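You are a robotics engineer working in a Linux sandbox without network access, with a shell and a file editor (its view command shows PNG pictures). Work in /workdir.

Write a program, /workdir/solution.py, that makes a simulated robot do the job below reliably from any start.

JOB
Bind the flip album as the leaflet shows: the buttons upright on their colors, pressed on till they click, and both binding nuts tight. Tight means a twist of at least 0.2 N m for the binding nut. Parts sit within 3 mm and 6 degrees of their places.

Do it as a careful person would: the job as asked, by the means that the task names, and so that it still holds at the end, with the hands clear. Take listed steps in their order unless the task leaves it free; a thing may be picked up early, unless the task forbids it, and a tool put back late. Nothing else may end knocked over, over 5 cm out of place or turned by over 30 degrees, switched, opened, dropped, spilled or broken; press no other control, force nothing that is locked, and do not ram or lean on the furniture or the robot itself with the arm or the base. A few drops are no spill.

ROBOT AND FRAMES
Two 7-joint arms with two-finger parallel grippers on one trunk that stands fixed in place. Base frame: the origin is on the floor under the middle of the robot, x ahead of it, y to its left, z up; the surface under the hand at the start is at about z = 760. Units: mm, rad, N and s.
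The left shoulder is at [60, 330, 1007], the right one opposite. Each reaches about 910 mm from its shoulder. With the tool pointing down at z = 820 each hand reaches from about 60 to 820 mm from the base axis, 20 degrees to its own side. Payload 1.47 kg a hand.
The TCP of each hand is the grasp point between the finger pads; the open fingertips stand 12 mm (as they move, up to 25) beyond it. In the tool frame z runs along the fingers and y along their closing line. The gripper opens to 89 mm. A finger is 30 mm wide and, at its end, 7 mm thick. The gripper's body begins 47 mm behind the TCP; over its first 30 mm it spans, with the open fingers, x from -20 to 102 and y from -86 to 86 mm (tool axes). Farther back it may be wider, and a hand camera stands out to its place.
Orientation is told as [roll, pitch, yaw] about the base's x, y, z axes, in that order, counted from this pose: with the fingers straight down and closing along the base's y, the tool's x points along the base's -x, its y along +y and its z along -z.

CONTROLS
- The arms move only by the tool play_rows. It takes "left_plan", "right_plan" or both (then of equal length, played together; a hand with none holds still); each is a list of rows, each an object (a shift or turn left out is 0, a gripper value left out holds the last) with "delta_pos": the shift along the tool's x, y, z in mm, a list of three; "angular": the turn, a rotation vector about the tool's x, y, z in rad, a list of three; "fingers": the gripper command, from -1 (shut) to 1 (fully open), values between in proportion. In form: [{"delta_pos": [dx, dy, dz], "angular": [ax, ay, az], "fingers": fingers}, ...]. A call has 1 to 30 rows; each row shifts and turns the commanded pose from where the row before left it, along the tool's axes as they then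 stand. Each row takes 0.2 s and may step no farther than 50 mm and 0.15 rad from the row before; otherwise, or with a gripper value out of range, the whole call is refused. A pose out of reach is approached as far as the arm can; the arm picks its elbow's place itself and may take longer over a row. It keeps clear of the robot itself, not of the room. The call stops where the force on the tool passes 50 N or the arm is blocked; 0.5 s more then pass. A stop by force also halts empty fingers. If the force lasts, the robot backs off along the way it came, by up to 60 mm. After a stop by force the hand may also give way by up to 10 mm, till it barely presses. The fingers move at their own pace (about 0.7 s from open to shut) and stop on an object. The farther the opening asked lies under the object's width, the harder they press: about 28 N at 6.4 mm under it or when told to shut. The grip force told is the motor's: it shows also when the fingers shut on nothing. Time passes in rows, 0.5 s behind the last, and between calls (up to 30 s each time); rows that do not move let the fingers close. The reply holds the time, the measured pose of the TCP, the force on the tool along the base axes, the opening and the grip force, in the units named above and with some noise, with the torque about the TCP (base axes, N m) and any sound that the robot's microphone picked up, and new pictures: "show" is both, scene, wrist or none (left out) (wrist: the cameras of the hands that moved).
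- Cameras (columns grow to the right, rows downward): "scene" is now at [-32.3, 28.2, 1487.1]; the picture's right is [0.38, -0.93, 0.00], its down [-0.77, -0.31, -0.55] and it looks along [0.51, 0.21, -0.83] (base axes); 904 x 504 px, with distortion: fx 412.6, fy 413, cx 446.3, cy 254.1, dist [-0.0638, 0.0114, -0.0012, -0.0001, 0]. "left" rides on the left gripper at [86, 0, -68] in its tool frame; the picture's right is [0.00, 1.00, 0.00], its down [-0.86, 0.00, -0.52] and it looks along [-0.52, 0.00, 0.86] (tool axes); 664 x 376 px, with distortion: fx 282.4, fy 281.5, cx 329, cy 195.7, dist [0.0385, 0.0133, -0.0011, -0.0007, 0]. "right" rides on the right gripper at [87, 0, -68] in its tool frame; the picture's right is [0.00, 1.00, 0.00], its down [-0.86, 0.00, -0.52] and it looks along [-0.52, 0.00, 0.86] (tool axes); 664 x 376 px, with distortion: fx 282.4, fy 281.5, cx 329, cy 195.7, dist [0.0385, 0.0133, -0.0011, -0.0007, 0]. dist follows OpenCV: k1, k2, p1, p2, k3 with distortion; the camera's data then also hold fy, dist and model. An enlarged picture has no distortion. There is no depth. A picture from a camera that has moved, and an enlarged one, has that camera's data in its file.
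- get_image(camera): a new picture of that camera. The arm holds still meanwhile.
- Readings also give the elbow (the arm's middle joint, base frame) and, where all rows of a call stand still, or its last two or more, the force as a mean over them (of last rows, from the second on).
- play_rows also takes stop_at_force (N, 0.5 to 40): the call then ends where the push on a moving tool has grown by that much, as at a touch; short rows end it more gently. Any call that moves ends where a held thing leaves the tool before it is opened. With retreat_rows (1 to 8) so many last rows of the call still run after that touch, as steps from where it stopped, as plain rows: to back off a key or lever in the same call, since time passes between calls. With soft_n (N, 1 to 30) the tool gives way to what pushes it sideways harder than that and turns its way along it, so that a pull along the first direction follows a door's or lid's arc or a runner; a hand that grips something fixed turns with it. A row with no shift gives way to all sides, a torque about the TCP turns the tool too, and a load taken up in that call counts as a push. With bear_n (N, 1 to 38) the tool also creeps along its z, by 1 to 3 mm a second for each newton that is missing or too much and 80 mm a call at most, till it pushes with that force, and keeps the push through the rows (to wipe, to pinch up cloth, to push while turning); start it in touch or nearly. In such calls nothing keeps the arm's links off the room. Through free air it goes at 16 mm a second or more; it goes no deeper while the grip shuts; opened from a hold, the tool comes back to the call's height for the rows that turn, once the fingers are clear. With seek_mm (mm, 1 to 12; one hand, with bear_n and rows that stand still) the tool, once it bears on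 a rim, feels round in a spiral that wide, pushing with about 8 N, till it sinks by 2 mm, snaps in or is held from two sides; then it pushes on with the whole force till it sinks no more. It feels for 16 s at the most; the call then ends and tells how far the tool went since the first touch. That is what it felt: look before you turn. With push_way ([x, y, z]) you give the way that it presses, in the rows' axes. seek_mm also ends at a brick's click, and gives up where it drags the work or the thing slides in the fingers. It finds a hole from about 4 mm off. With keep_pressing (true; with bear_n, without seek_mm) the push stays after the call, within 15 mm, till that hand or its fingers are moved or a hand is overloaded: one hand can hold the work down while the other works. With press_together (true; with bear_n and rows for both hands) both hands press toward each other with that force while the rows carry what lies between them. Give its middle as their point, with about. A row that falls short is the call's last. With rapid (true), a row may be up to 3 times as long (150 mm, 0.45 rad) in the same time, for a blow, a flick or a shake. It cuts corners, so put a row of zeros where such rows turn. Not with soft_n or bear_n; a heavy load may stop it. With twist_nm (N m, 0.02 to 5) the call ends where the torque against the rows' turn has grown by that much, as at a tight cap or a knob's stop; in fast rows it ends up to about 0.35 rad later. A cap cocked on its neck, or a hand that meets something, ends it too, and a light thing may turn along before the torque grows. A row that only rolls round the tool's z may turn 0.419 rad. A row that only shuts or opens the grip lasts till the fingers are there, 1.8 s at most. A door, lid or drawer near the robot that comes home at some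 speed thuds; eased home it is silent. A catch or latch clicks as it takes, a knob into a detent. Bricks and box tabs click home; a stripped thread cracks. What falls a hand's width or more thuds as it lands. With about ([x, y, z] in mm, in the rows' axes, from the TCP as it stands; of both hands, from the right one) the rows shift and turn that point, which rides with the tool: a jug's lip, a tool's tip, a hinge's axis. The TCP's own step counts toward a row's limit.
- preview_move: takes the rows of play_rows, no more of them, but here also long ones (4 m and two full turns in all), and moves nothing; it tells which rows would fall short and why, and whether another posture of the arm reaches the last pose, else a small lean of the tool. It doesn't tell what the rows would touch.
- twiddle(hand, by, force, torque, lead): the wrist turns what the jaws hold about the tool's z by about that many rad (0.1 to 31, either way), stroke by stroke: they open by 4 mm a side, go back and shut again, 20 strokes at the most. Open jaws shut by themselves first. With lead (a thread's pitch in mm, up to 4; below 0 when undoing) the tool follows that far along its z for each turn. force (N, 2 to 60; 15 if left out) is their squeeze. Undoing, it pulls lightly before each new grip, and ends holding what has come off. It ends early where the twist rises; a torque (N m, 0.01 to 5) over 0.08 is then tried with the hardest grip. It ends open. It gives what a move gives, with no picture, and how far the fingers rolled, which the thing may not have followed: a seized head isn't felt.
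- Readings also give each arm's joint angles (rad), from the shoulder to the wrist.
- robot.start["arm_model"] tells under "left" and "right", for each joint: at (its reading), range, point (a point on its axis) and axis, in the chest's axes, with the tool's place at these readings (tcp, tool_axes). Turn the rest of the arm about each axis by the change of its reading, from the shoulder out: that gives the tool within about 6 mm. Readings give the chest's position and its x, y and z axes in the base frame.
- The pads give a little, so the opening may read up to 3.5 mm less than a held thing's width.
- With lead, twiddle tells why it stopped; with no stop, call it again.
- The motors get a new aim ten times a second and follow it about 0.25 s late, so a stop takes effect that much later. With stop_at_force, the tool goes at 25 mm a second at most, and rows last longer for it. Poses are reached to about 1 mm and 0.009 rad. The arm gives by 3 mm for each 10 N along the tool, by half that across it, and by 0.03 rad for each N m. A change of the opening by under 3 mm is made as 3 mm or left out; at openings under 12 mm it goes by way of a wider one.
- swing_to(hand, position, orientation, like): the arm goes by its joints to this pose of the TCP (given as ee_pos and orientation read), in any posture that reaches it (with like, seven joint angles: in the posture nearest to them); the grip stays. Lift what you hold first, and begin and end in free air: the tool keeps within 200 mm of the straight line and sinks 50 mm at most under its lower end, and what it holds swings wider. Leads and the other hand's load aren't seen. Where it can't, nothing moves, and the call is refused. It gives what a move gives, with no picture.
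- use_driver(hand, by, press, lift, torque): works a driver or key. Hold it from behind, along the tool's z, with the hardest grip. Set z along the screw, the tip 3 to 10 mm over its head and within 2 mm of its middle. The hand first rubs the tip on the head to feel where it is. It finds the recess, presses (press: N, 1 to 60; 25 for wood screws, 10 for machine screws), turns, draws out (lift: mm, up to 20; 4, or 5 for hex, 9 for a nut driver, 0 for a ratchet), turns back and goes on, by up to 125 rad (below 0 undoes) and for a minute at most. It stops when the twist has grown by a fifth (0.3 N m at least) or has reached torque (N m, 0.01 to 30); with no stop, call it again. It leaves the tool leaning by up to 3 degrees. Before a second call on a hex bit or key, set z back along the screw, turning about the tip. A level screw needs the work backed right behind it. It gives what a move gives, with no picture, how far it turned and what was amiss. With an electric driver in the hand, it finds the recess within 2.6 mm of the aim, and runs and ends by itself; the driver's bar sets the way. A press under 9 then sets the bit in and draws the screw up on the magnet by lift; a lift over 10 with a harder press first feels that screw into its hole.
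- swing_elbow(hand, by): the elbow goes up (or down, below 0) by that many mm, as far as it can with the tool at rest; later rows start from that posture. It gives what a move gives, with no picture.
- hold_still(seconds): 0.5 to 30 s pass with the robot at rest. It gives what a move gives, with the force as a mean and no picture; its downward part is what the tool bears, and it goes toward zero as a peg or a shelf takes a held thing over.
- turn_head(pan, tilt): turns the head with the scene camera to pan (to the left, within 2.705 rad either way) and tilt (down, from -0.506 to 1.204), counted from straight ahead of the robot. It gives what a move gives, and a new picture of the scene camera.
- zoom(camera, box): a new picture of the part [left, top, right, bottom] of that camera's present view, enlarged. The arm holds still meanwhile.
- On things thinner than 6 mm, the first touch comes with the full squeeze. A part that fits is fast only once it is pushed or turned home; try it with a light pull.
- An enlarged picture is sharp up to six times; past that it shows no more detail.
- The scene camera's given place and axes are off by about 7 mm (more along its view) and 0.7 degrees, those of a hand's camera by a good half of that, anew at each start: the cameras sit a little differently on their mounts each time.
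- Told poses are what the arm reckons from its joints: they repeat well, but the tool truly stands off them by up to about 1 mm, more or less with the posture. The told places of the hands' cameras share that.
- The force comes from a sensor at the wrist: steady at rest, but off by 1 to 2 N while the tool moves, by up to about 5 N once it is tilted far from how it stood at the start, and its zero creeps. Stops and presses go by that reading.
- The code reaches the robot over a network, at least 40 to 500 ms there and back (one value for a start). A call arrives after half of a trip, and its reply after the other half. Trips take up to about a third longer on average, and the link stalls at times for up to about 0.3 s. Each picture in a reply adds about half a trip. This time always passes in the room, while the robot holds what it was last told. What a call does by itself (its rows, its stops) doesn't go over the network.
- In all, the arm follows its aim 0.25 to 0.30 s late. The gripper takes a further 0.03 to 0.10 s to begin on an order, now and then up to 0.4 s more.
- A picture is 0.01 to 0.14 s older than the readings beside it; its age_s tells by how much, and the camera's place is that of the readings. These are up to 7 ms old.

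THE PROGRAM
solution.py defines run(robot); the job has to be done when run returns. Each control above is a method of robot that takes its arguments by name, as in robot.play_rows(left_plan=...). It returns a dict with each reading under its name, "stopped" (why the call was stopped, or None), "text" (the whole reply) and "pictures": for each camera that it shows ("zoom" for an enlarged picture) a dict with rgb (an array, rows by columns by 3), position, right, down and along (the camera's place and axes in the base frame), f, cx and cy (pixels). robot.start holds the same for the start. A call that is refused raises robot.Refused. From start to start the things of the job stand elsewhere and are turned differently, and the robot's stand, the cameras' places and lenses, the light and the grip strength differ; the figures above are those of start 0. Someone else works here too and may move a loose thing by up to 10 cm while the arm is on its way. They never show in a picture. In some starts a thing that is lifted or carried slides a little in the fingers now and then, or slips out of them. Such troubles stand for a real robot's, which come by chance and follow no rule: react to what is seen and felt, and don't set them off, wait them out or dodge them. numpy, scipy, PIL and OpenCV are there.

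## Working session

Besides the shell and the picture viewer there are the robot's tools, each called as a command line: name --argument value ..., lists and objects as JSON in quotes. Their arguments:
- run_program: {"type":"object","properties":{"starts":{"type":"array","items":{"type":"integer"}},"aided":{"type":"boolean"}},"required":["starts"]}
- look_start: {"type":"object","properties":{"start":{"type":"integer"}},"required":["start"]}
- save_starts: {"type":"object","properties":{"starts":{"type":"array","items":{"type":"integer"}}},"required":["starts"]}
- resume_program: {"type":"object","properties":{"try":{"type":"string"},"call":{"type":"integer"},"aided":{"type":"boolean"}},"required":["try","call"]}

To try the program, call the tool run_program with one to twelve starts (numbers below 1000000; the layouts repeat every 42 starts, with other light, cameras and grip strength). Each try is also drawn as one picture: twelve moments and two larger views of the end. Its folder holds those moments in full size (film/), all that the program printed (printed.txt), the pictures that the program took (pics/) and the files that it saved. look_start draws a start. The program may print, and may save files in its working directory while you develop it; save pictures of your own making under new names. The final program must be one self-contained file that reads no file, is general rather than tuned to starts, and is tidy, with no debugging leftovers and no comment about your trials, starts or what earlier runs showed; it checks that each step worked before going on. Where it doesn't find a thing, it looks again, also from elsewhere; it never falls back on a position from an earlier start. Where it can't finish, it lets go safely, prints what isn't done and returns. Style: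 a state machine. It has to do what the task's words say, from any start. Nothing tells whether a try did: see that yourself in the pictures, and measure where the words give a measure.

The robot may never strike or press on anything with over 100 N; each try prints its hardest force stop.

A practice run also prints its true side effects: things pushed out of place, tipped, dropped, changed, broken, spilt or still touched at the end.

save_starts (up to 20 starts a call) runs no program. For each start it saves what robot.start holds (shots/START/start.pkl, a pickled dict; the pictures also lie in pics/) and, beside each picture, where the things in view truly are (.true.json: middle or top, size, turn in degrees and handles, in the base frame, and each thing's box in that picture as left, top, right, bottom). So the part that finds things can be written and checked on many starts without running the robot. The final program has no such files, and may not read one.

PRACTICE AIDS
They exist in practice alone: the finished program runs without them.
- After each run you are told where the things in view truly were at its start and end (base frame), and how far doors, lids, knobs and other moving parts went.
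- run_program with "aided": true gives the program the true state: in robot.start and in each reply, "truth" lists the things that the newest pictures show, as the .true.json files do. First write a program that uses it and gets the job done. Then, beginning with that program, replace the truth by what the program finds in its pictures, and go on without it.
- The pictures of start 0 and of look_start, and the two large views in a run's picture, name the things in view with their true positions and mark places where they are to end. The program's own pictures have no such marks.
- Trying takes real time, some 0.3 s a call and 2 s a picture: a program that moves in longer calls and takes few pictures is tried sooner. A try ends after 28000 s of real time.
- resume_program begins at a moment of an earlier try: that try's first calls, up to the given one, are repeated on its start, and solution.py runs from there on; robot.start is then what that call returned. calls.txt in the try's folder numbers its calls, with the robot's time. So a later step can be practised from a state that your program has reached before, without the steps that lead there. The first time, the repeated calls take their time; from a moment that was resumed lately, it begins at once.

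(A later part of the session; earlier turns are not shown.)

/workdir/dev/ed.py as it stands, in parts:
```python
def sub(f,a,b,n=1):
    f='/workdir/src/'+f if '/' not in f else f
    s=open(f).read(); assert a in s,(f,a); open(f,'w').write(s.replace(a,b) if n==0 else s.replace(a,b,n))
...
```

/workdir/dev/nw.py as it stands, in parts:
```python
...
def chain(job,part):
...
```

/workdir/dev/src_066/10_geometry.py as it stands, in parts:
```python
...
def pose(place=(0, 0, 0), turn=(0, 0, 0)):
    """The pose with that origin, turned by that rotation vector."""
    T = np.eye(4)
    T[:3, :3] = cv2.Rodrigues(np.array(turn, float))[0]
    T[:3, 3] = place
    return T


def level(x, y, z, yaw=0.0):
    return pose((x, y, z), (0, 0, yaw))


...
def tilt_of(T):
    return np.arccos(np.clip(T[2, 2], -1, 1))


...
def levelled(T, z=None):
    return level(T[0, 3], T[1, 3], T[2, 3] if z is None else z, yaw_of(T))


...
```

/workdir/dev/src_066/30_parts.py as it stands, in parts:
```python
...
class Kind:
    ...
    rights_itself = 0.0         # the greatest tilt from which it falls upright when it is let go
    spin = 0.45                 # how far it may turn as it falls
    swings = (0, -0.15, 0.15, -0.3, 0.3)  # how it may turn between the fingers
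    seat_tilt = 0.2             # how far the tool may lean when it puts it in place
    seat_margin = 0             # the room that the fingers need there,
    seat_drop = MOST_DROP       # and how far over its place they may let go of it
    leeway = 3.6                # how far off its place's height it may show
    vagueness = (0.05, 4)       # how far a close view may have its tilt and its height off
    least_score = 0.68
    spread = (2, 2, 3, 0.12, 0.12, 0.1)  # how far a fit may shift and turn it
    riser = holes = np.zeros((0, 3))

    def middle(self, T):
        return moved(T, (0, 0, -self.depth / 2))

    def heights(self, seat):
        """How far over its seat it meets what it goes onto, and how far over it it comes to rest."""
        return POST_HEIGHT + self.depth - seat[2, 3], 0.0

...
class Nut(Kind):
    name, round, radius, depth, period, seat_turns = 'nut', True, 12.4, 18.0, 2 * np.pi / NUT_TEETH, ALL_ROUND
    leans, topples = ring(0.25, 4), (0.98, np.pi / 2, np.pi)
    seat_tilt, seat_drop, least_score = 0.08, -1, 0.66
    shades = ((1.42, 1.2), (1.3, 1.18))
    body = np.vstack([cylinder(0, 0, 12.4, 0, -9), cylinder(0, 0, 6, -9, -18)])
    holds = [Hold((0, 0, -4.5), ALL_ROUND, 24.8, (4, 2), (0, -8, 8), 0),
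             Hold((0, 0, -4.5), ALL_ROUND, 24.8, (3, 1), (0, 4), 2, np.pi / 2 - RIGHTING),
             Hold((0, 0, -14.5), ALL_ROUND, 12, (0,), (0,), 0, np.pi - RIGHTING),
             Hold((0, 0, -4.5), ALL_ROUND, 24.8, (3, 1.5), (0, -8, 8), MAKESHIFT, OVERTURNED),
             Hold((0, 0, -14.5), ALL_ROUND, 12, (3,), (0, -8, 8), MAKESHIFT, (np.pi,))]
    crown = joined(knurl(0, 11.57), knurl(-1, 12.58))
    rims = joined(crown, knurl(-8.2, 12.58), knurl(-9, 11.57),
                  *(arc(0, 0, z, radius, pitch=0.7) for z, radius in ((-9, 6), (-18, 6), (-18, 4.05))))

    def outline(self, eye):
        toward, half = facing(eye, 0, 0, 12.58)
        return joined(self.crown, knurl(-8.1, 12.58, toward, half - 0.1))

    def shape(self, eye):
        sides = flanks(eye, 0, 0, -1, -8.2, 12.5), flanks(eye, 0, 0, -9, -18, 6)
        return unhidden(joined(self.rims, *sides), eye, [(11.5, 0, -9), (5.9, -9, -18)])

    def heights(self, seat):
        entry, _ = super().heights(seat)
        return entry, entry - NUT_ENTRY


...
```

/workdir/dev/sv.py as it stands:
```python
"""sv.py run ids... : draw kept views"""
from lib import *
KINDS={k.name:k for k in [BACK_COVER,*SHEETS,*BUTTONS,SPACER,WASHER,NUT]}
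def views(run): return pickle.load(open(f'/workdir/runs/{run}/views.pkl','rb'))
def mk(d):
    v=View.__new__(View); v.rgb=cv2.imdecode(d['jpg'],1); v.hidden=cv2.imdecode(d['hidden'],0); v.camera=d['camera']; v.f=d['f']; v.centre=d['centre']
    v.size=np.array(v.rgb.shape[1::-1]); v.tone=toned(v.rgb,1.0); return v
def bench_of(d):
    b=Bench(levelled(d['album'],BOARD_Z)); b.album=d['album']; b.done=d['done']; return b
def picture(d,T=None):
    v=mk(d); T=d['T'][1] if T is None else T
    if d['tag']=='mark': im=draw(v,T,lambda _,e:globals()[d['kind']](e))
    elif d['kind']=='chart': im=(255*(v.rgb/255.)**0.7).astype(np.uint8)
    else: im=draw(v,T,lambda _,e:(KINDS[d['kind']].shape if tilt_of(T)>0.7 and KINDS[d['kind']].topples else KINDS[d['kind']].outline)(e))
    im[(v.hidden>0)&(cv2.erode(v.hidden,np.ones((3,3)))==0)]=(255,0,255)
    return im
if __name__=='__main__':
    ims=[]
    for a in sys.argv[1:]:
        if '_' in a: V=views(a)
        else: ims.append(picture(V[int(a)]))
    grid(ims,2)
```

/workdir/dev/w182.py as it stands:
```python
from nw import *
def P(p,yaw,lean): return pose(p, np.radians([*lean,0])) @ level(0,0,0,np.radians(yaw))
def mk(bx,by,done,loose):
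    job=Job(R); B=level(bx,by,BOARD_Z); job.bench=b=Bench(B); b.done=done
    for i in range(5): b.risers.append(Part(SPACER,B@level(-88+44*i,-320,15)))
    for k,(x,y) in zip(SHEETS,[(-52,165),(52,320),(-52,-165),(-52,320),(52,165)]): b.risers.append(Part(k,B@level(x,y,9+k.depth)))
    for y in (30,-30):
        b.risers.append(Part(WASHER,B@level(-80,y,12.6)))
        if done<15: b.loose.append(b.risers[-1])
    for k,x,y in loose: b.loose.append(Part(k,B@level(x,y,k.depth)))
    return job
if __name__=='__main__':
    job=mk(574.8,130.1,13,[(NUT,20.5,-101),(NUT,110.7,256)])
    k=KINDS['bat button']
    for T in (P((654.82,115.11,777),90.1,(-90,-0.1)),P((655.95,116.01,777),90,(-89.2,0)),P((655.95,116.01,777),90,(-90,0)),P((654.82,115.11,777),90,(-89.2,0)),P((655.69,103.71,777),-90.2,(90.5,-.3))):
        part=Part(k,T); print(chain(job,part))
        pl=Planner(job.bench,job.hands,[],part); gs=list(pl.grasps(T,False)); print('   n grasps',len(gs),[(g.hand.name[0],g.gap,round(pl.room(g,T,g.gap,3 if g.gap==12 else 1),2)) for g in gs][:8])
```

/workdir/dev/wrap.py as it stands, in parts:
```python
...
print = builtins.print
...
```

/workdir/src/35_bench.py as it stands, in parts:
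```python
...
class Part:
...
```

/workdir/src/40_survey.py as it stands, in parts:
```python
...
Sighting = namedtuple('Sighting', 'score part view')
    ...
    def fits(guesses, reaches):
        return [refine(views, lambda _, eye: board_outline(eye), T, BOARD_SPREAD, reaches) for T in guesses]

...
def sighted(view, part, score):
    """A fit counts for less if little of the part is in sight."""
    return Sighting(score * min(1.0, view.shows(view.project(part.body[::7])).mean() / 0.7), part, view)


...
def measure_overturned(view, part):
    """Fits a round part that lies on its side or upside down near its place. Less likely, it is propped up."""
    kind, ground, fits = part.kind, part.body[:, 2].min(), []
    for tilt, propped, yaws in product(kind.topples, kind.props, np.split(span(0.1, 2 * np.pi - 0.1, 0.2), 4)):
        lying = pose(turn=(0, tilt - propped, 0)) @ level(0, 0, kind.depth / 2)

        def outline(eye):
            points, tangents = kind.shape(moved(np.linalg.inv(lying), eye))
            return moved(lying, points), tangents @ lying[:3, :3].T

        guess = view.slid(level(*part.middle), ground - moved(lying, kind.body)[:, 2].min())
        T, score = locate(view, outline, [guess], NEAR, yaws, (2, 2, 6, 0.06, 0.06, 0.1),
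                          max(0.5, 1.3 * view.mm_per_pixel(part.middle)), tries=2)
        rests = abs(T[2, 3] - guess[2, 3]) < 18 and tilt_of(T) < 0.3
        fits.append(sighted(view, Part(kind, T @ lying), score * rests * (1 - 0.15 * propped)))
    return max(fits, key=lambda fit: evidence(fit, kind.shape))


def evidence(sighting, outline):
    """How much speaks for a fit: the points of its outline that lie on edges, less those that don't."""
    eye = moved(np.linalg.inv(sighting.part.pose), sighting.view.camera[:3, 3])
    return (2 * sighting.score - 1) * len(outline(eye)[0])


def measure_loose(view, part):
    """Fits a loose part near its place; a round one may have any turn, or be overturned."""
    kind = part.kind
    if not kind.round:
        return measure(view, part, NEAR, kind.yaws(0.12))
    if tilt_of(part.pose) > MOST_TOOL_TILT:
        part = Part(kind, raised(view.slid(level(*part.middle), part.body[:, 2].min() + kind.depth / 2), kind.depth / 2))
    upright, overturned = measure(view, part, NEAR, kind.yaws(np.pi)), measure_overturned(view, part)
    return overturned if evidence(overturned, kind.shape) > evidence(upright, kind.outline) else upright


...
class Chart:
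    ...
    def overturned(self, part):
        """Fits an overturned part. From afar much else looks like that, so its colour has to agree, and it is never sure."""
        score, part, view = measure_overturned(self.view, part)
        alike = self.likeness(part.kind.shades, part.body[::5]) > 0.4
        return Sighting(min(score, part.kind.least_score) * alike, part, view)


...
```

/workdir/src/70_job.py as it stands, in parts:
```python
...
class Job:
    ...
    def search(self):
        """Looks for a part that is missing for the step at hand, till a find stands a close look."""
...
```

```bash
cd /workdir; cat runs/0[4-6]*_start*/log.txt 2>/dev/null | grep -o "SETBACK.*" | sed 's/[a-z]* page/page/; s/[a-z]* button/button/' | cut -c1-70 | sort | uniq -c | sort -rn | head -24; grep '^ok' /tmp/mc1.txt /tmp/mc2.txt | cut -d: -f2 | cut -c1-200 | sort -k5,6 | head -80
```

```text
     71 SETBACK there is no way to pick up the page
     59 SETBACK the spacer slipped out of the fingers
     54 SETBACK the page slipped out of the fingers
     46 SETBACK the page is nowhere to be seen
     41 SETBACK there is no way to pick up the front cover
     35 SETBACK the right arm fell short
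     35 SETBACK the button slipped out of the fingers
     33 SETBACK the nut slipped out of the fingers
     24 SETBACK the spacer is not where it was seen
     24 SETBACK the button is not where it was seen
     23 SETBACK the fingers did not get hold of the button
     19 SETBACK the washer is not where it was seen
     19 SETBACK the page is not where it was seen
     16 SETBACK the washer is nowhere to be seen
     15 SETBACK the album does not show clearly
     13 SETBACK the left arm does not get to its place of rest
     13 SETBACK the fingers met something over the spacer
     13 SETBACK the fingers met something over the nut
     12 SETBACK the fingers met something over the page
     10 SETBACK the washer slipped out of the fingers
     10 SETBACK the right camera does not show its fingers clearly
     10 SETBACK the nut is not where it was seen
     10 SETBACK the fingers did not get hold of the nut
      9 SETBACK the front cover slipped out of the fingers
ok  425 130 13 bat button t0 [-87  61  10]  bindl0[-13 -42  65] 0s
ok  425 130 13 bat button t90 [  13 -108   11]  relayl0[80 45 19] bindl0[-13 -42  65] 1s
ok  425 130 13 bat button t90 [  58 -147   11]  relayl0[80 30 19] bindr0[-13 -42  65] 1s
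ok  425 180 13 bat button t0 [65 26 10]  bindl0[-13 -42  65] 0s
ok  425 180 13 bat button t90 [70 64 11]  relayl90[ 80 -45  11] relayl0[80 30 16] bindl0[-13 -42  65] 2s
ok  425 30 13 bat button t180 [ 61 233   0]  relayl90[  10 -135   18] relayl90[ 80 -45  11] relayl0[80 30 16] bindl0[-13 -42  65] 3s
ok  425 80 13 bat button t90 [-42 -49  11]  dragl90[ -90 -164   11] relayl0[  10 -120   16] bindl0[-13 -42  65] 4s
ok  475 180 13 bat button t0 [  31 -242   10]  bindl0[-13 -42  65] 0s
ok  525 130 13 bat button t90 [ -23 -113   11]  relayl0[80 30 19] bindl0[-13 -42  65] 1s
ok  525 80 13 bat button t90 [  35 -202   11]  relayr0[  10 -120   19] bindr0[-13 -42  65] 1s
ok  575 180 13 bat button t90 [-98  65  11]  relayl0[80 30 16] bindl0[-13 -42  65] 1s
ok  575 30 13 bat button t180 [103 -24   0]  relayr90[-80 -75  18] relayr0[ 80 -60  16] bindl0[-13 -42  65] 2s
ok  575 80 13 bat button t0 [ -79 -251   10]  bindl0[-13 -42  65] 0s
ok  575 80 13 bat button t90 [-56  61  11]  relayl90[ 80 -45  11] relayr0[  10 -120   16] bindr0[-13 -42  65] 3s
ok  625 130 13 bat button t180 [  54 -110    0]  relayl90[-10 240  18] relayl0[80 30 16] bindl0[-13 -42  65] 2s
ok  625 30 13 bat button t90 [-31 148  11]  relayl90[80 45 11] relayl0[80 75 16] bindl0[-13 -42  65] 2s
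ok  625 80 13 bat button t0 [-84 101  10]  bindl0[-13 -42  65] 1s
ok  425 180 16 nut t0 [  88 -146   18]  bindl0[20 40 76] 0s
ok  475 130 16 nut t0 [55 93 18]  bindl0[20 40 76] 0s
ok  525 180 16 nut t0 [98 -3 18]  bindl0[20 40 76] 0s
ok  525 80 16 nut t0 [ -16 -118   18]  bindl0[20 40 76] 0s
ok  625 30 16 nut t0 [-46 100  18]  bindl0[20 40 76] 0s
ok  425 180 17 nut t180 [-49  36   0]  relayr90[  10 -120   14] relayr0[  60 -105   20] bindr0[ 20 -40  76] 2s
ok  425 30 16 nut t180 [-128  -18   -6]  relayl90[-80  75  14] relayl0[80 30 20] bindl0[20 40 76] 2s
ok  475 80 16 nut t180 [-99 -86   0]  relayl90[  50 -120   14] relayl0[80 30 19] bindl0[20 40 76] 3s
ok  425 130 17 nut t56 [ 88 -32  15]  relayl0[80 15 18] bindl0[ 20 -40  76] 1s
ok  475 80 17 nut t56 [-55  29  15]  relayl0[80 30 18] bindl0[ 20 -40  76] 1s
ok  525 130 17 nut t56 [53 56 15]  relayl0[ 80 -45  20] bindl0[ 20 -40  76] 1s
ok  525 180 16 nut t56 [  58 -105   15]  relayl0[-80 -75  18] bindl0[20 40 76] 1s
ok  525 30 17 nut t56 [66 32 15]  relayl0[-80 -75  18] bindl0[ 20 -40  76] 1s
ok  625 130 17 nut t56 [-73  72  15]  relayl0[80 30 18] bindl0[ 20 -40  76] 1s
ok  625 30 17 nut t56 [  83 -176   15]  relayr0[ 80 -60  20] bindr0[ 20 -40  76] 1s
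ok  475 30 17 nut t90 [ 17 326  13]  relayl90[ 80 -15  12] relayl0[-80 -75  19] bindl0[ 20 -40  76] 2s
ok  425 30 10 pumpkin button t180 [  42 -168    0]  relayl90[  20 -135   18] relayl0[80 30 19] bindl0[-13  42  65] 2s
ok  425 80 10 pumpkin button t90 [ -8 215  11]  relayl0[80 30 16] bindl0[-13  42  65] 1s
ok  475 130 10 pumpkin button t90 [ -1 105  11]  relayl90[80 45 11] relayl0[ 80 -75  16] bindl0[-13  42  65] 2s
ok  475 180 10 pumpkin button t90 [ 16 123  11]  relayl90[80 15 11] relayl0[80 45 16] bindl0[-13  42  65] 2s
ok  525 130 10 pumpkin button t180 [ -88 -264    0]  relayl90[  0 240  18] relayl0[80 45 16] bindl0[-13  42  65] 2s
ok  525 130 10 pumpkin button t90 [-51  51  11]  dragl89[-58  63  11] relayr0[-70 -75  19] bindr0[-13  42  65] 2s
ok  525 80 10 pumpkin button t0 [128 -58   4]  bindr0[-13  42  65] 0s
ok  575 30 10 pumpkin button t0 [  45 -181   10]  bindr0[-13  42  65] 0s
ok  625 130 10 pumpkin button t90 [-49 -87  11]  relayr0[  40 -150   19] bindl0[-13  42  65] 2s
ok  625 180 10 pumpkin button t90 [  -9 -161   11]  relayl90[80 15 11] relayl0[80 45 16] bindl0[-13  42  65] 2s
ok  625 30 10 pumpkin button t0 [-134 -183    4]  bindl0[-13  42  65] 0s
ok  625 30 10 pumpkin button t180 [ 44 -84   0]  other relayr90[-70 -75  18] relayr0[ 80 -60  16] bindr0[-13  42  65] 3s
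ok  625 30 10 pumpkin button t180 [ 81 -94   0]  relayr90[-70 -75  18] relayr90[ 70 -90  11] relayr0[ 80 -60  16] bindr0[-13  42  65] 3s
ok  625 80 10 pumpkin button t90 [   3 -242   11]  relayr0[  60 -105   19] bindl0[-13  42  65] 1s
ok  425 130 15 washer t0 [   0 -137    4]  bindl0[ 20 -40  58] 1s
ok  425 30 15 washer t0 [-13 175   4]  bindl0[ 20 -40  58] 1s
ok  475 130 14 washer t0 [  88 -138    4]  bindl0[20 40 58] 1s
ok  475 130 15 washer t0 [-103  -46    4]  bindl0[ 20 -40  58] 1s
ok  475 130 15 washer t0 [-82 208   4]  bindl0[ 20 -40  58] 1s
ok  475 30 15 washer t0 [-71  12   4]  dragl0[-58  12   4] bindl0[ 20 -40  58] 10s
ok  475 80 15 washer t0 [-98 105   4]  bindl0[ 20 -40  58] 1s
ok  525 180 14 washer t0 [ 79 -82   4]  bindl0[20 40 58] 1s
ok  525 30 14 washer t0 [-52  16   4]  bindl0[20 40 58] 1s
ok  575 130 14 washer t0 [-18 -98   4]  bindl0[20 40 58] 1s
ok  425 30 15 washer t180 [-69 -62   0]  relayl180[   0 -290    9] relayr74[   0 -110   27] bindr0[ 20 -40  58] 3s
ok  425 80 15 washer t180 [ 71 111   0]  relayl180[   0 -290    9] relayl74[   8 -115   27] bindl0[ 20 -40  58] 3s
ok  425 80 15 washer t180 [ 91 -91   0]  relayl180[   0 -290    9] relayl74[  18 -115   27] dragl0[  24 -121    4] bindl0[ 20 -40  58] 10s
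ok  475 130 14 washer t180 [ 77 -99   0]  relayl180[   0 -290    9] relayl74[-72 -70  24] bindl0[20 40 58] 3s
ok  475 30 15 washer t180 [-89   2   0]  dragl178[-105    1    0] relayl180[ -44 -290    9] relayl74[-72  80  24] bindl0[ 20 -40  58] 6s
ok  475 80 15 washer t180 [ 97 -54   0]  relayl180[   0 -290    9] relayr74[  9 117  27] bindr0[ 20 -40  58] 4s
ok  525 180 14 washer t180 [ 98 -83   0]  relayl180[   0 -290    9] relayr74[   8 -245   27] bindl0[20 40 58] 4s
ok  525 80 14 washer t180 [-97  78   0]  relayl180[ -44 -290    9] relayl74[-72 -70  24] bindl0[20 40 58] 3s
ok  575 130 15 washer t180 [-21  98   0]  dragl179[-16 113   0] relayl180[ -44 -290    9] relayr74[  18 -170   27] bindr0[ 20 -40  58] 5s
ok  575 130 15 washer t180 [-76  90   0]  dragl179[-61  90   0] dragl178[-48  88   0] relayl180[ -44 -290    9] relayr74[-71  72  16] bindr0[ 20 -40  58] 6s
ok  575 180 14 washer t180 [ -3 189   0]  relayl180[ -44 -290    9] relayl74[-75 -67  27] bindl0[20 40 58] 3s
ok  575 180 14 washer t180 [-58 255   0]  dragl178[-70 245   0] relayl180[   0 -290    9] relayl74[-72 -70  24] bindl0[20 40 58] 6s
ok  625 180 15 washer t180 [  92 -232    0]  dragr180[  78 -220    0] dragr179[  66 -222    0] relayr180[ -44 -290    9] relayr74[   7 -111   27] bindl0[ 20 -40  58] 6s
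ok  625 180 15 washer t180 [49 94  0]  relayl180[ -44 -290    9] relayl74[-73 -68  24] bindl0[ 20 -40  58] 3s
ok  625 180 15 washer t180 [77 78  0]  dragl180[91 79  0] relayl180[ -44 -290    9] relayr74[-72 -80  24] bindl0[ 20 -40  58] 4s
ok  625 30 15 washer t180 [-62 -86   0]  dragl180[-50 -85   0] relayr180[ -44 -290    9] relayr74[-73  68  24] bindr0[ 20 -40  58] 6s
```

```bash
cd /workdir/dev; cat > w2x.py <<'E'
from w182 import *
k=KINDS['bat button']
for yaw in range(0,360,30):
    job=mk(625,180,13,[]); b=job.bench
    T=b.board@level(77,-37,11,np.radians(yaw))@pose(turn=(0,np.pi/2,0))
    print(yaw,chain(job,Part(k,T)).replace('\n',''))
E
python w2x.py | cut -c1-330
```

```text
0 bat button [ 77. -37.  11.] t90     relay l[w22 gap 12 tip[ 3. -0. -5.] roll 0.3 tooltilt 0>0 part 90 h 0.0 [80. 45. 11.] 1s]     relay l[w22 gap 12 tip[ 2.8 -0.  -2. ] roll 1.5 tooltilt 29>61 part 0 h 5.6 [80. 30. 16.] 1s]     bind l[w22 gap 12 tip[ 0. -8. -8.] roll 0.2 tooltilt 0>0 part 0 h -4.4 [-13. -42.  65.] 0s]
30 bat button [ 77. -37.  11.] t90     relay l[w22 gap 12 tip[ 3. -0. -5.] roll 0.8 tooltilt 0>0 part 90 h 0.0 [80. 45. 11.] 1s]     relay l[w22 gap 12 tip[ 2.8 -0.  -2. ] roll 1.5 tooltilt 29>61 part 0 h 5.6 [80. 30. 16.] 1s]     bind l[w22 gap 12 tip[ 0. -8. -8.] roll 0.2 tooltilt 0>0 part 0 h -4.4 [-13. -42.  65.] 0s]
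60 bat button [ 77. -37.  11.] t90     relay l[w22 gap 12 tip[ 3. -0. -5.] roll 1.3 tooltilt 0>0 part 90 h 0.0 [80. 45. 11.] 1s]     relay l[w22 gap 12 tip[ 2.8 -0.  -2. ] roll 1.5 tooltilt 29>61 part 0 h 5.6 [80. 30. 16.] 1s]     bind l[w22 gap 12 tip[ 0. -8. -8.] roll 0.2 tooltilt 0>0 part 0 h -4.4 [-13. -42.  65.] 0s]
90 bat button [ 77. -37.  11.] t90     relay l[w22 gap 6 tip[ 0.9 -0.  -5.5] roll 1.7 tooltilt 29>61 part 0 h 9.1 [80. 30. 19.] 1s]     bind l[w22 gap 12 tip[ 0. -8. -8.] roll 0.2 tooltilt 0>0 part 0 h -4.4 [-13. -42.  65.] 0s]
120 bat button [ 77. -37.  11.] t90     relay l[w22 gap 12 tip[ 3. -0. -5.] roll 2.4 tooltilt 0>0 part 90 h 0.0 [80. 45. 11.] 1s]     relay l[w22 gap 12 tip[ 2.8 -0.  -2. ] roll 1.5 tooltilt 29>61 part 0 h 5.6 [80. 30. 16.] 1s]     bind l[w22 gap 12 tip[ 0. -8. -8.] roll 0.2 tooltilt 0>0 part 0 h -4.4 [-13. -42.  65.] 0s]
150 bat button [ 77. -37.  11.] t90     relay r[w22 gap 6 tip[ 0.  0. -5.] roll 2.1 tooltilt 30>0 part 90 h 0.0 [  10. -120.   11.] 1s]     relay r[w22 gap 12 tip[ 2.4 -1.4 -2. ] roll -1.5 tooltilt 29>61 part 0 h 5.6 [-70. -75.  16.] 1s]     bind l[w22 gap 12 tip[-0. -8. -8.] roll -1.1 tooltilt 0>0 part 0 h -4.4 [-13. -42.  65.]
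180 bat button [ 77. -37.  11.] t90     drag l[w10 gap 0 tip[-10.1  -0.   -5. ] roll -2.6 tooltilt 0>0 part 90 h 0.0 [ 77. -92.  11.] 6s]     relay r[w22 gap 6 tip[ 2.6 -0.  -6.4] roll 2.5 tooltilt 29>61 part 0 h 10.0 [-70. -75.  20.] 1s]     bind l[w22 gap 12 tip[ 0.  0. -8.] roll 1.0 tooltilt 0>0 part 0 h -4.4 [-13. -42.  65.]
210 bat button [ 77. -37.  11.] t90     relay l[w22 gap 12 tip[ 3. -0. -5.] roll -2.3 tooltilt 0>0 part 90 h 0.0 [80. 45. 11.] 1s]     relay l[w22 gap 12 tip[ 2.8 -0.  -2. ] roll 1.5 tooltilt 29>61 part 0 h 5.6 [80. 30. 16.] 1s]     bind l[w22 gap 12 tip[ 0. -8. -8.] roll 0.2 tooltilt 0>0 part 0 h -4.4 [-13. -42.  65.] 0s]
240 bat button [ 77. -37.  11.] t90     relay l[w22 gap 12 tip[ 3. -0. -5.] roll -1.8 tooltilt 0>0 part 90 h 0.0 [80. 45. 11.] 1s]     relay l[w22 gap 12 tip[ 2.8 -0.  -2. ] roll 1.5 tooltilt 29>61 part 0 h 5.6 [80. 30. 16.] 1s]     bind l[w22 gap 12 tip[ 0. -8. -8.] roll 0.2 tooltilt 0>0 part 0 h -4.4 [-13. -42.  65.] 0s]
270 bat button [ 77. -37.  11.] t90     relay l[w22 gap 12 tip[ 1.5 -0.  -5. ] roll -1.3 tooltilt 0>0 part 90 h 0.0 [80. 45. 11.] 1s]     relay l[w22 gap 12 tip[ 2.8 -0.  -2. ] roll 1.5 tooltilt 29>61 part 0 h 5.6 [80. 30. 16.] 1s]     bind l[w22 gap 12 tip[ 0. -8. -8.] roll 0.2 tooltilt 0>0 part 0 h -4.4 [-13. -42.  65.] 0s]
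300 bat button [ 77. -37.  11.] t90     relay l[w22 gap 12 tip[ 1.5 -0.  -5. ] roll -0.8 tooltilt 0>0 part 90 h 0.0 [80. 45. 11.] 1s]     relay l[w22 gap 12 tip[ 2.8 -0.  -2. ] roll 1.5 tooltilt 29>61 part 0 h 5.6 [80. 30. 16.] 1s]     bind l[w22 gap 12 tip[ 0. -8. -8.] roll 0.2 tooltilt 0>0 part 0 h -4.4 [-13. -42.  65.] 0s]
330 bat button [ 77. -37.  11.] t90     relay l[w22 gap 12 tip[ 3. -0. -5.] roll -0.2 tooltilt 0>0 part 90 h 0.0 [80. 45. 11.] 1s]     relay l[w22 gap 12 tip[ 2.8 -0.  -2. ] roll 1.5 tooltilt 29>61 part 0 h 5.6 [80. 30. 16.] 1s]     bind l[w22 gap 12 tip[ 0. -8. -8.] roll 0.2 tooltilt 0>0 part 0 h -4.4 [-13. -42.  65.] 0s]
```

```bash
cd /workdir; PYTHONPATH=dev python - <<'E'
from ed import *
sub('40_survey.py', '''        fits.append(sighted(view, Part(kind, T @ lying), score * rests * (1 - 0.15 * propped)))
''', '''        T = levelled(T) if tilt_of(T) < kind.vagueness[0] else T
        fits.append(sighted(view, Part(kind, T @ lying), score * rests * (1 - 0.15 * propped)))
''')
E
./build.sh; dev/lg.sh 066_start189 0 20 200 | grep -v " c[0-9]* " | head -14;  dev/lg.sh 066_start189 1100 1420 200 | grep -v " c[0-9]* " | head -60;  dev/lg.sh 066_start184 1015 1450 200 | grep -v " c[0-9]* " | head -90
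```

```text
 0.0 SURVEY step -1 (c 0)
 9.6 sightings#0 17 of 18 missing ['nut']
 9.6 cat button 0.99 [25.22 -107.09 10.09] yaw -20.4 lean [-0.5 0.1] tilt 0
 9.6 washer 0.90 [-75.51 -29.47 5.16] yaw -0.1 lean [-0. -0.4] tilt 0
 9.6 nut 0.86 [72.93 -108.04 19.38] yaw 3.9 lean [-0.3 -0.3] tilt 0
 9.6 washer 0.84 [-75.35 31.28 4.94] yaw -0.1 lean [-1.6 -1.4] tilt 2
 9.6 bat button 0.84 [130.59 -58.06 1.97] yaw 120.2 lean [0.2 0.3] tilt 0
 9.6 pumpkin button 0.77 [127.92 187.18 1.58] yaw 75.7 lean [1.1 28.8] tilt 29
 9.6 ghost button 0.76 [128.34 82.72 1.2] yaw 138.5 lean [-1. 26.7] tilt 27
 9.6 REGISTER step 0 (c 9)
 1181.8 CHECK step 16 (c 492)
 1184.1 measure#92 nut 0.88 shift [-0.33 0.76 1.77] turn [-0.14 0.15 -2.68] [545.54 120.17 843.71] yaw -2.4 lean [-0.1 0.2] 
 1184.1 CHOOSE step 17 (c 494)
 1184.1 plan nut left BIND gap 12 w 24.8 G [-0.09 0.12 16.14] yaw -0.1 lean [-0.4 0.4] tool [599.39 -28.21 800.01] yaw 3.4 lean [-0.4 0.4] goal [545.08 119.49 841.86] yaw -59.7 lean [0. 0.] cpu 0.0
 1184.1 SEARCH step 17 (c 494)
 1191.4 sightings#93 0 of 2 missing ['nut']
 1206.0 sightings#97 0 of 2 missing ['nut']
 1209.5 sightings#99 0 of 2 missing ['nut']
 1212.5 sightings#101 0 of 2 missing ['nut']
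 1215.6 sightings#103 0 of 2 missing ['nut']
 1218.7 sightings#105 0 of 2 missing ['nut']
 1221.8 sightings#107 0 of 2 missing ['nut']
 1226.1 sightings#109 0 of 2 missing ['nut']
 1226.1 !! SETBACK the nut is nowhere to be seen
 1226.1 RECOVER step 17 (c 516)
 1226.1 CHOOSE step 17 (c 516)
 1226.1 plan nut left BIND gap 12 w 24.8 G [-0.09 0.12 16.14] yaw -0.1 lean [-0.4 0.4] tool [599.39 -28.21 800.01] yaw 3.4 lean [-0.4 0.4] goal [545.08 119.49 841.86] yaw -59.7 lean [0. 0.] cpu 0.0
 1226.1 SEARCH step 17 (c 516)
 1231.7 sightings#111 0 of 2 missing ['nut']
 1246.7 sightings#115 0 of 2 missing ['nut']
 1250.4 sightings#117 0 of 2 missing ['nut']
 1254.3 sightings#119 0 of 2 missing ['nut']
 1257.5 sightings#121 0 of 2 missing ['nut']
 1260.5 sightings#123 0 of 2 missing ['nut']
 1263.5 sightings#125 1 of 2 missing ['nut']
 1263.5 nut 0.66 [129.49 261.78 12.89] yaw 7.3 lean [1.2 54.7] tilt 55
 1268.0 measure#127 nut 0.81 shift [-0.62 0.69 1.65] tilt 55 [656.44 341.9 775.27] yaw 10.0 lean [0.9 54.7] 
 1268.0 CHOOSE step 17 (c 538)
 1268.0 plan nut left RELAY gap 12 w 24.8 G [-21.11 5.66 3.5] yaw 165.0 lean [-23.3 -86.9] tool [646.82 343.1 793.56] yaw 177.8 lean [-4.9 -35.2] goal [605.13 65.18 778.44] yaw -59.9 lean [86.9 23.4] 
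 1268.0 PICK step 17 (c 538)
 1287.5 CARRY step 17 (c 544)
 1291.6 SET_DOWN step 17 (c 545)
 1300.4 CHOOSE step 17 (c 549)
 1300.4 plan nut right RELAY gap 12 w 24.8 G [-17.42 4.67 7.84] yaw 165.0 lean [-14.4 -53.7] tool [607.17 57.61 796.47] yaw 105.1 lean [33.2 8.9] goal [605.13 65.18 784.99] yaw 120.1 lean [0. 0.] cpu 
 1300.4 LOOK step 17 (c 549)
 1316.9 measure#128 nut 0.72 shift [1.01 -0.4 -1.2] tilt 90 [606.12 64.78 777.24] yaw -78.4 lean [86.9 23.2] 
 1316.9 CHOOSE step 17 (c 554)
 1316.9 plan nut right RELAY gap 12 w 24.8 G [-20.93 0. 6.94] yaw 180.0 lean [-0. -61.4] tool [609.1 58.41 798.14] yaw 104.1 lean [26.9 10.4] goal [445. 154.94 784.58] yaw -29.9 lean [0. 0.] cpu 0.9
 1316.9 PICK step 17 (c 554)
 1334.5 CARRY step 17 (c 560)
 1339.3 SET_DOWN step 17 (c 561)
 1348.3 CHOOSE step 17 (c 565)
 1348.3 plan nut right BIND gap 12 w 24.8 G [0. 0. 16.35] yaw 0.0 lean [0. 0.] tool [445. 154.94 800.35] yaw -29.9 lean [0. 0.] goal [546.25 39.42 842.2] yaw 0.3 lean [0. 0.] cpu 0.0
 1348.3 LOOK step 17 (c 565)
 1356.9 measure#129 nut 0.87 shift [-0.26 0.49 -0.6] tilt 0 [444.67 155.39 783.4] yaw -31.2 lean [0.2 -0.4] 
 1356.9 CHOOSE step 17 (c 568)
 1356.9 plan nut right BIND gap 12 w 24.8 G [0. 0. 16.35] yaw 0.0 lean [0. 0.] tool [444.45 155.52 800.45] yaw -31.2 lean [0. 0.] goal [546.25 39.42 842.2] yaw 0.3 lean [0. 0.] cpu 0.0
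 1356.9 PICK step 17 (c 568)
 1373.0 CARRY step 17 (c 574)
 1376.0 ALIGN step 17 (c 575)
 1376.0 measure#130 nut 0.79 shift [0.18 0.06 -0.22] turn [0.06 -0.56 0.13] [561.4 38.66 862.22] yaw -0.1 lean [-0.2 -0.9] 
 1376.0 mark#131 0.89 shift [-0.83 0.23 -0.]
 1376.0 album shift [-0.83 0.23 -0.] [525.23 79.55 780.8] yaw 0.3 lean [0. 0.]
 1376.0 INSERT step 17 (c 577)
 1386.3 START_NUT step 17 (c 581)
 1396.3 TIGHTEN step 17 (c 584)
 1017.7 CARRY step 16 (c 447)
 1024.2 !! SETBACK the nut slipped out of the fingers
 1024.2 RECOVER step 16 (c 448)
 1024.2 SEARCH step 16 (c 448)
 1027.4 sightings#88 1 of 2 missing ['nut']
 1027.4 nut 0.66 [93.12 59.15 8.71] yaw 14.1 lean [-19.7 86.] tilt 88
 1031.8 measure#90 nut 0.61 shift [-0.34 -0.64 -1.03] tilt 91 [617.63 138.77 775.97] yaw 12.1 lean [-18.3 89.3] 
 1043.5 measure#91 nut 0.59 shift [-0.4 -0.13 0.48] tilt 90 [617.56 139.34 777.7] yaw 8.1 lean [-18.6 87.8] 
 1049.4 sightings#92 0 of 2 missing ['nut']
 1058.3 sightings#94 0 of 2 missing ['nut']
 1073.3 sightings#98 0 of 2 missing ['nut']
 1077.3 sightings#100 0 of 2 missing ['nut']
 1081.3 sightings#102 0 of 2 missing ['nut']
 1084.6 sightings#104 0 of 2 missing ['nut']
 1088.0 sightings#106 0 of 2 missing ['nut']
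 1091.4 sightings#108 0 of 2 missing ['nut']
 1094.8 sightings#110 0 of 2 missing ['nut']
 1094.8 !! SETBACK the nut is nowhere to be seen
 1094.8 RECOVER step 16 (c 479)
 1100.7 CHOOSE step 16 (c 481)
 1100.7 plan nut right BIND gap 12 w 24.8 G [0. 0. 16.35] yaw 60.0 lean [0. 0.] tool [621.8 -109.26 800.42] yaw 59.1 lean [0. 0.] goal [545.7 120.01 842.2] yaw -45.0 lean [0. 0.] cpu 0.0
 1100.7 LOOK step 16 (c 481)
 1106.9 measure#112 nut 0.77 shift [0.11 0.12 -0.11] tilt 0 [621.89 -109.08 783.95] yaw -0.5 lean [-0.4 -0.2] 
 1106.9 CHOOSE step 16 (c 483)
 1106.9 plan nut right BIND gap 12 w 24.8 G [0. 0. 16.35] yaw 60.0 lean [0. 0.] tool [621.91 -109.05 800.23] yaw 59.5 lean [0. 0.] goal [545.7 120.01 842.2] yaw -45.0 lean [0. 0.] cpu 0.0
 1106.9 PICK step 16 (c 483)
 1123.8 CARRY step 16 (c 489)
 1134.4 ALIGN step 16 (c 491)
 1134.4 measure#113 nut 0.86 shift [-0.07 0.07 -0.83] turn [0.01 -0.2 -5.61] [562.02 120.63 863.] yaw -50.8 lean [-0. -0.1] 
 1134.4 mark#114 0.91 shift [0.69 -0.2 -0.]
 1134.4 mark#115 0.86 shift [0.78 -0.01 -0.]
 1134.4 album shift [0.57 -0.04 0.26] [526.29 79.96 781.06] yaw -0.0 lean [0. 0.]
 1134.4 INSERT step 16 (c 494)
 1146.2 START_NUT step 16 (c 498)
 1156.9 TIGHTEN step 16 (c 501)
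 1330.0 CHECK step 16 (c 536)
 1332.3 measure#116 nut 0.93 shift [-0.21 -0.17 1.53] turn [-0.29 -0.26 0.82] [546.1 119.78 843.99] yaw 0.8 lean [-0.3 -0.3] 
 1332.3 CHOOSE step 17 (c 538)
 1332.3 plan nut right BIND gap 12 w 24.8 G [-0.13 -0.53 16.3] yaw 65.7 lean [-0.2 0.1] tool [621.78 -109.58 800.17] yaw 65.2 lean [-0.2 0.1] goal [545.7 120.01 842.2] yaw -45.0 lean [0. 0.] cpu 0.0
 1332.3 SEARCH step 17 (c 538)
 1343.1 sightings#117 0 of 2 missing ['nut']
 1354.6 sightings#121 0 of 2 missing ['nut']
 1358.0 sightings#123 0 of 2 missing ['nut']
 1361.6 sightings#125 0 of 2 missing ['nut']
 1365.0 sightings#127 0 of 2 missing ['nut']
 1369.6 sightings#129 1 of 2 missing ['nut']
 1369.6 nut 0.66 [92.51 58.47 13.58] yaw 8.0 lean [-17.8 88.2] tilt 90
 1374.5 measure#131 nut 0.63 shift [-0.44 -0.24 0.81] tilt 90 [618.38 138.5 778.13] yaw 21.6 lean [-18.4 88.2] 
 1380.9 measure#132 nut 0.73 shift [-0.36 0.59 0.72] tilt 90 [618.45 139.39 778.12] yaw 21.2 lean [-18.8 87.6] 
 1380.9 CHOOSE step 17 (c 560)
 1380.9 plan nut left RELAY gap 6 w 24.8 G [-18.93 10.93 -12.5] yaw 150.0 lean [-45. -77.9] tool [604.3 144.48 797.67] yaw -167.9 lean [-20.4 -4.8] goal [605.38 49.86 778.42] yaw 120.1 lean [-90. -0.2
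 1380.9 LOOK step 17 (c 560)
 1400.3 measure#133 nut 0.62 shift [-0.38 -1.02 0.67] tilt 90 [617.94 138.45 777.93] yaw 13.7 lean [-18.7 88.2] 
 1406.7 measure#134 nut 0.62 shift [-1.03 -0.71 1.39] tilt 90 [617.3 138.74 778.72] yaw 11.8 lean [-18.4 87.9] 
 1406.7 !! SETBACK the nut is not where it was seen
 1406.7 RECOVER step 17 (c 567)
 1406.7 SEARCH step 17 (c 567)
 1411.1 sightings#135 1 of 2 missing ['nut']
 1411.1 nut 0.66 [92.36 59.57 15.78] yaw 11.0 lean [-17.5 86.2] tilt 88
 1415.4 measure#137 nut 0.67 shift [-0.67 0.43 -0.07] tilt 91 [617.47 138.74 776.71] yaw 9.7 lean [-18.3 89.3] 
 1415.4 CHOOSE step 17 (c 571)
 1415.4 plan nut left RELAY gap 12 w 24.8 G [-21.85 0. -4.5] yaw 0.0 lean [-0. -90.] tool [613.34 138.77 799.13] yaw 11.6 lean [-2. 0.8] goal [605.38 49.86 778.4] yaw 90.1 lean [-90. -0.2] cpu 0.9
 1415.4 PICK step 17 (c 571)
 1439.8 CARRY step 17 (c 578)
 1443.6 SET_DOWN step 17 (c 579)
```

```bash
cd /workdir/dev; python sv.py 066_start184 90 91 133 134 132 137
```

```text
(no output)
```

View /workdir/pics/m.png

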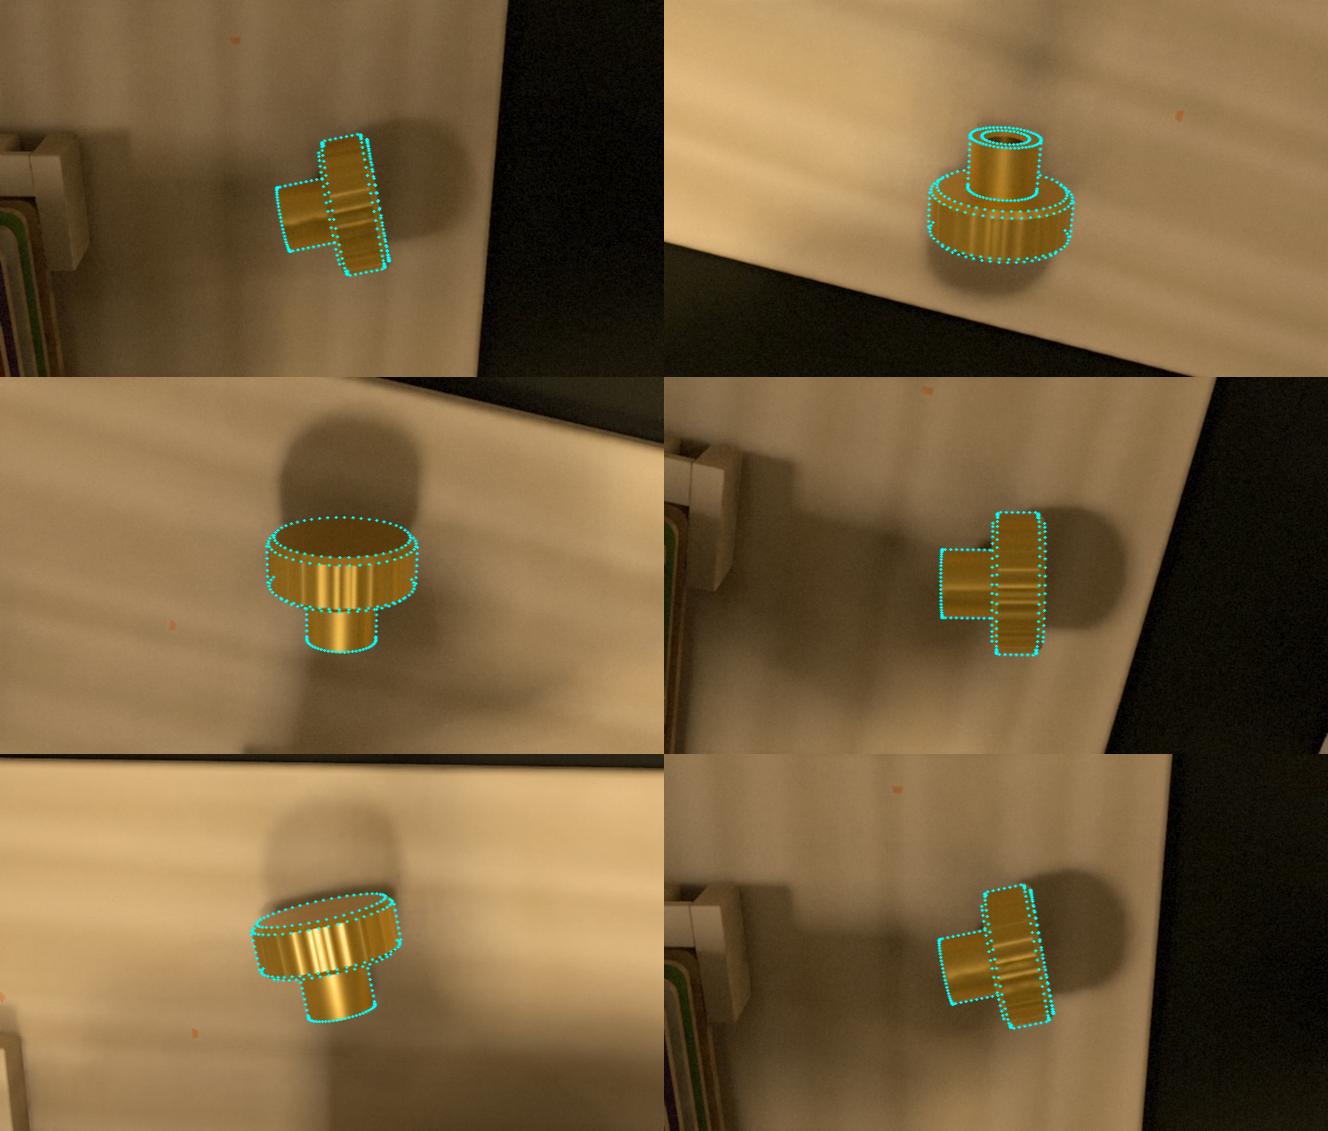

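```bash
cd /workdir; grep -H "measure#.* nut .*tilt" runs/0[56]*_start*/log.txt | sed 's/runs\///; s/\/log.txt://' | tr -s ' ' | awk '{for(i=1;i<=NF;i++) if($i=="tilt"){t=$(i+1);break}; if ($5<0.68) print $1,$3,$5,t}' | sort -k3 | column -c 200
```

```text
bash: column: command not found
```

```bash
cd /workdir; grep -H "measure#.* nut .*tilt" runs/0[56]*_start*/log.txt | sed 's/runs\///; s/\/log.txt://' | tr -s ' ' | awk '{for(i=1;i<=NF;i++) if($i=="tilt"){t=$(i+1);break}; if ($5<0.68 && $5>0.42) print $1,$3,$5,t}' | sort -k3 | sed 's/measure//' | paste - - - 
```

```text
061_start149 #92 0.55 53	066_start184 #91 0.59 90	066_start184 #90 0.61 91
066_start184 #133 0.62 90	066_start184 #134 0.62 90	066_start184 #131 0.63 90
060_start138 #88 0.67 0	066_start184 #137 0.67 91	
```

```bash
cd /workdir; grep -H "measure#.* nut .*tilt" runs/0[3-6]*_start*/log.txt | sed 's/runs\///; s/\/log.txt://' | tr -s ' ' | awk '{for(i=1;i<=NF;i++) if($i=="tilt"){t=$(i+1);break}; printf "%.2f %s\n", int($5*20)/20, (t>40?"over":"up")}' | sort | uniq -c | paste - - - -; echo; grep -H "measure#.* \(button\|washer\) .*tilt" runs/0[4-6]*_start*/log.txt | grep "shift \[[^]]*\] tilt" | sed 's/runs\///; s/\/log.txt://; s/[a-z]* button/button/' | tr -s ' ' | python -c "
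import sys,re,collections,numpy as np
c=collections.Counter()
for l in sys.stdin:
    w=l.split(); m=re.search(r'err \[([^]]*)\]',l)
    if not m: continue
    e=np.array(m.group(1).split(),float); t=int(re.search(r'\] tilt (\d+)',l).group(1))
    c[(w[3],'over' if t>45 else 'up',int(float(w[4])*20)/20,'true' if np.hypot(*e[:2])<4 else 'FALSE')]+=1
for k in sorted(c):
    if 0.45<=k[2]<0.8: print(k,c[k])
" | paste - - 
```

```text
      6 0.00 up	      8 0.05 up	      2 0.20 up	      2 0.25 up
      2 0.40 over	      3 0.40 up	      3 0.45 over	      8 0.45 up
      2 0.55 over	      5 0.60 over	      8 0.65 over	      4 0.65 up
     32 0.70 over	     13 0.70 up	     29 0.75 over	     56 0.75 up
     14 0.80 over	     86 0.80 up	      1 0.85 over	     68 0.85 up
     60 0.90 up	      7 0.95 up		

('button', 'over', 0.45, 'FALSE') 3	('button', 'over', 0.45, 'true') 2
('button', 'over', 0.5, 'FALSE') 1	('button', 'over', 0.5, 'true') 1
('button', 'over', 0.55, 'FALSE') 3	('button', 'over', 0.6, 'FALSE') 2
('button', 'over', 0.65, 'FALSE') 7	('button', 'over', 0.65, 'true') 1
('button', 'over', 0.7, 'true') 3	('button', 'over', 0.75, 'true') 3
('button', 'up', 0.6, 'true') 2	('button', 'up', 0.7, 'true') 2
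('button', 'up', 0.75, 'true') 5	('washer', 'over', 0.45, 'FALSE') 1
('washer', 'over', 0.55, 'true') 1	('washer', 'over', 0.7, 'true') 1
('washer', 'over', 0.75, 'true') 6	('washer', 'up', 0.45, 'FALSE') 5
('washer', 'up', 0.45, 'true') 1	('washer', 'up', 0.5, 'true') 1
('washer', 'up', 0.55, 'FALSE') 2	('washer', 'up', 0.55, 'true') 1
('washer', 'up', 0.6, 'FALSE') 3	('washer', 'up', 0.6, 'true') 5
('washer', 'up', 0.65, 'true') 9	('washer', 'up', 0.7, 'true') 15
('washer', 'up', 0.75, 'true') 18	
```

```bash
cd /workdir; PYTHONPATH=dev python - <<'E'
from ed import *
sub('30_parts.py', '''    least_score = 0.68
''', '''    least_score = 0.68
    faint = 0.0                 # the share of an overturned one's outline that hardly shows
''')
sub('30_parts.py', "    seat_tilt, seat_drop, least_score = 0.08, -1, 0.66", "    seat_tilt, seat_drop, least_score, faint = 0.08, -1, 0.66, 0.08")
sub('40_survey.py', '''    return overturned if evidence(overturned, kind.shape) > evidence(upright, kind.outline) else upright
''', '''    if evidence(overturned, kind.shape) > evidence(upright, kind.outline):
        return overturned._replace(score=overturned.score + kind.faint)
    return upright
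''')
sub('40_survey.py', "Sighting(min(score, part.kind.least_score) * alike, part, view)", "Sighting(min(score + part.kind.faint, part.kind.least_score) * alike, part, view)")
E
./build.sh; awk 'length>132' src/*.py
```

```text
(no output)
```

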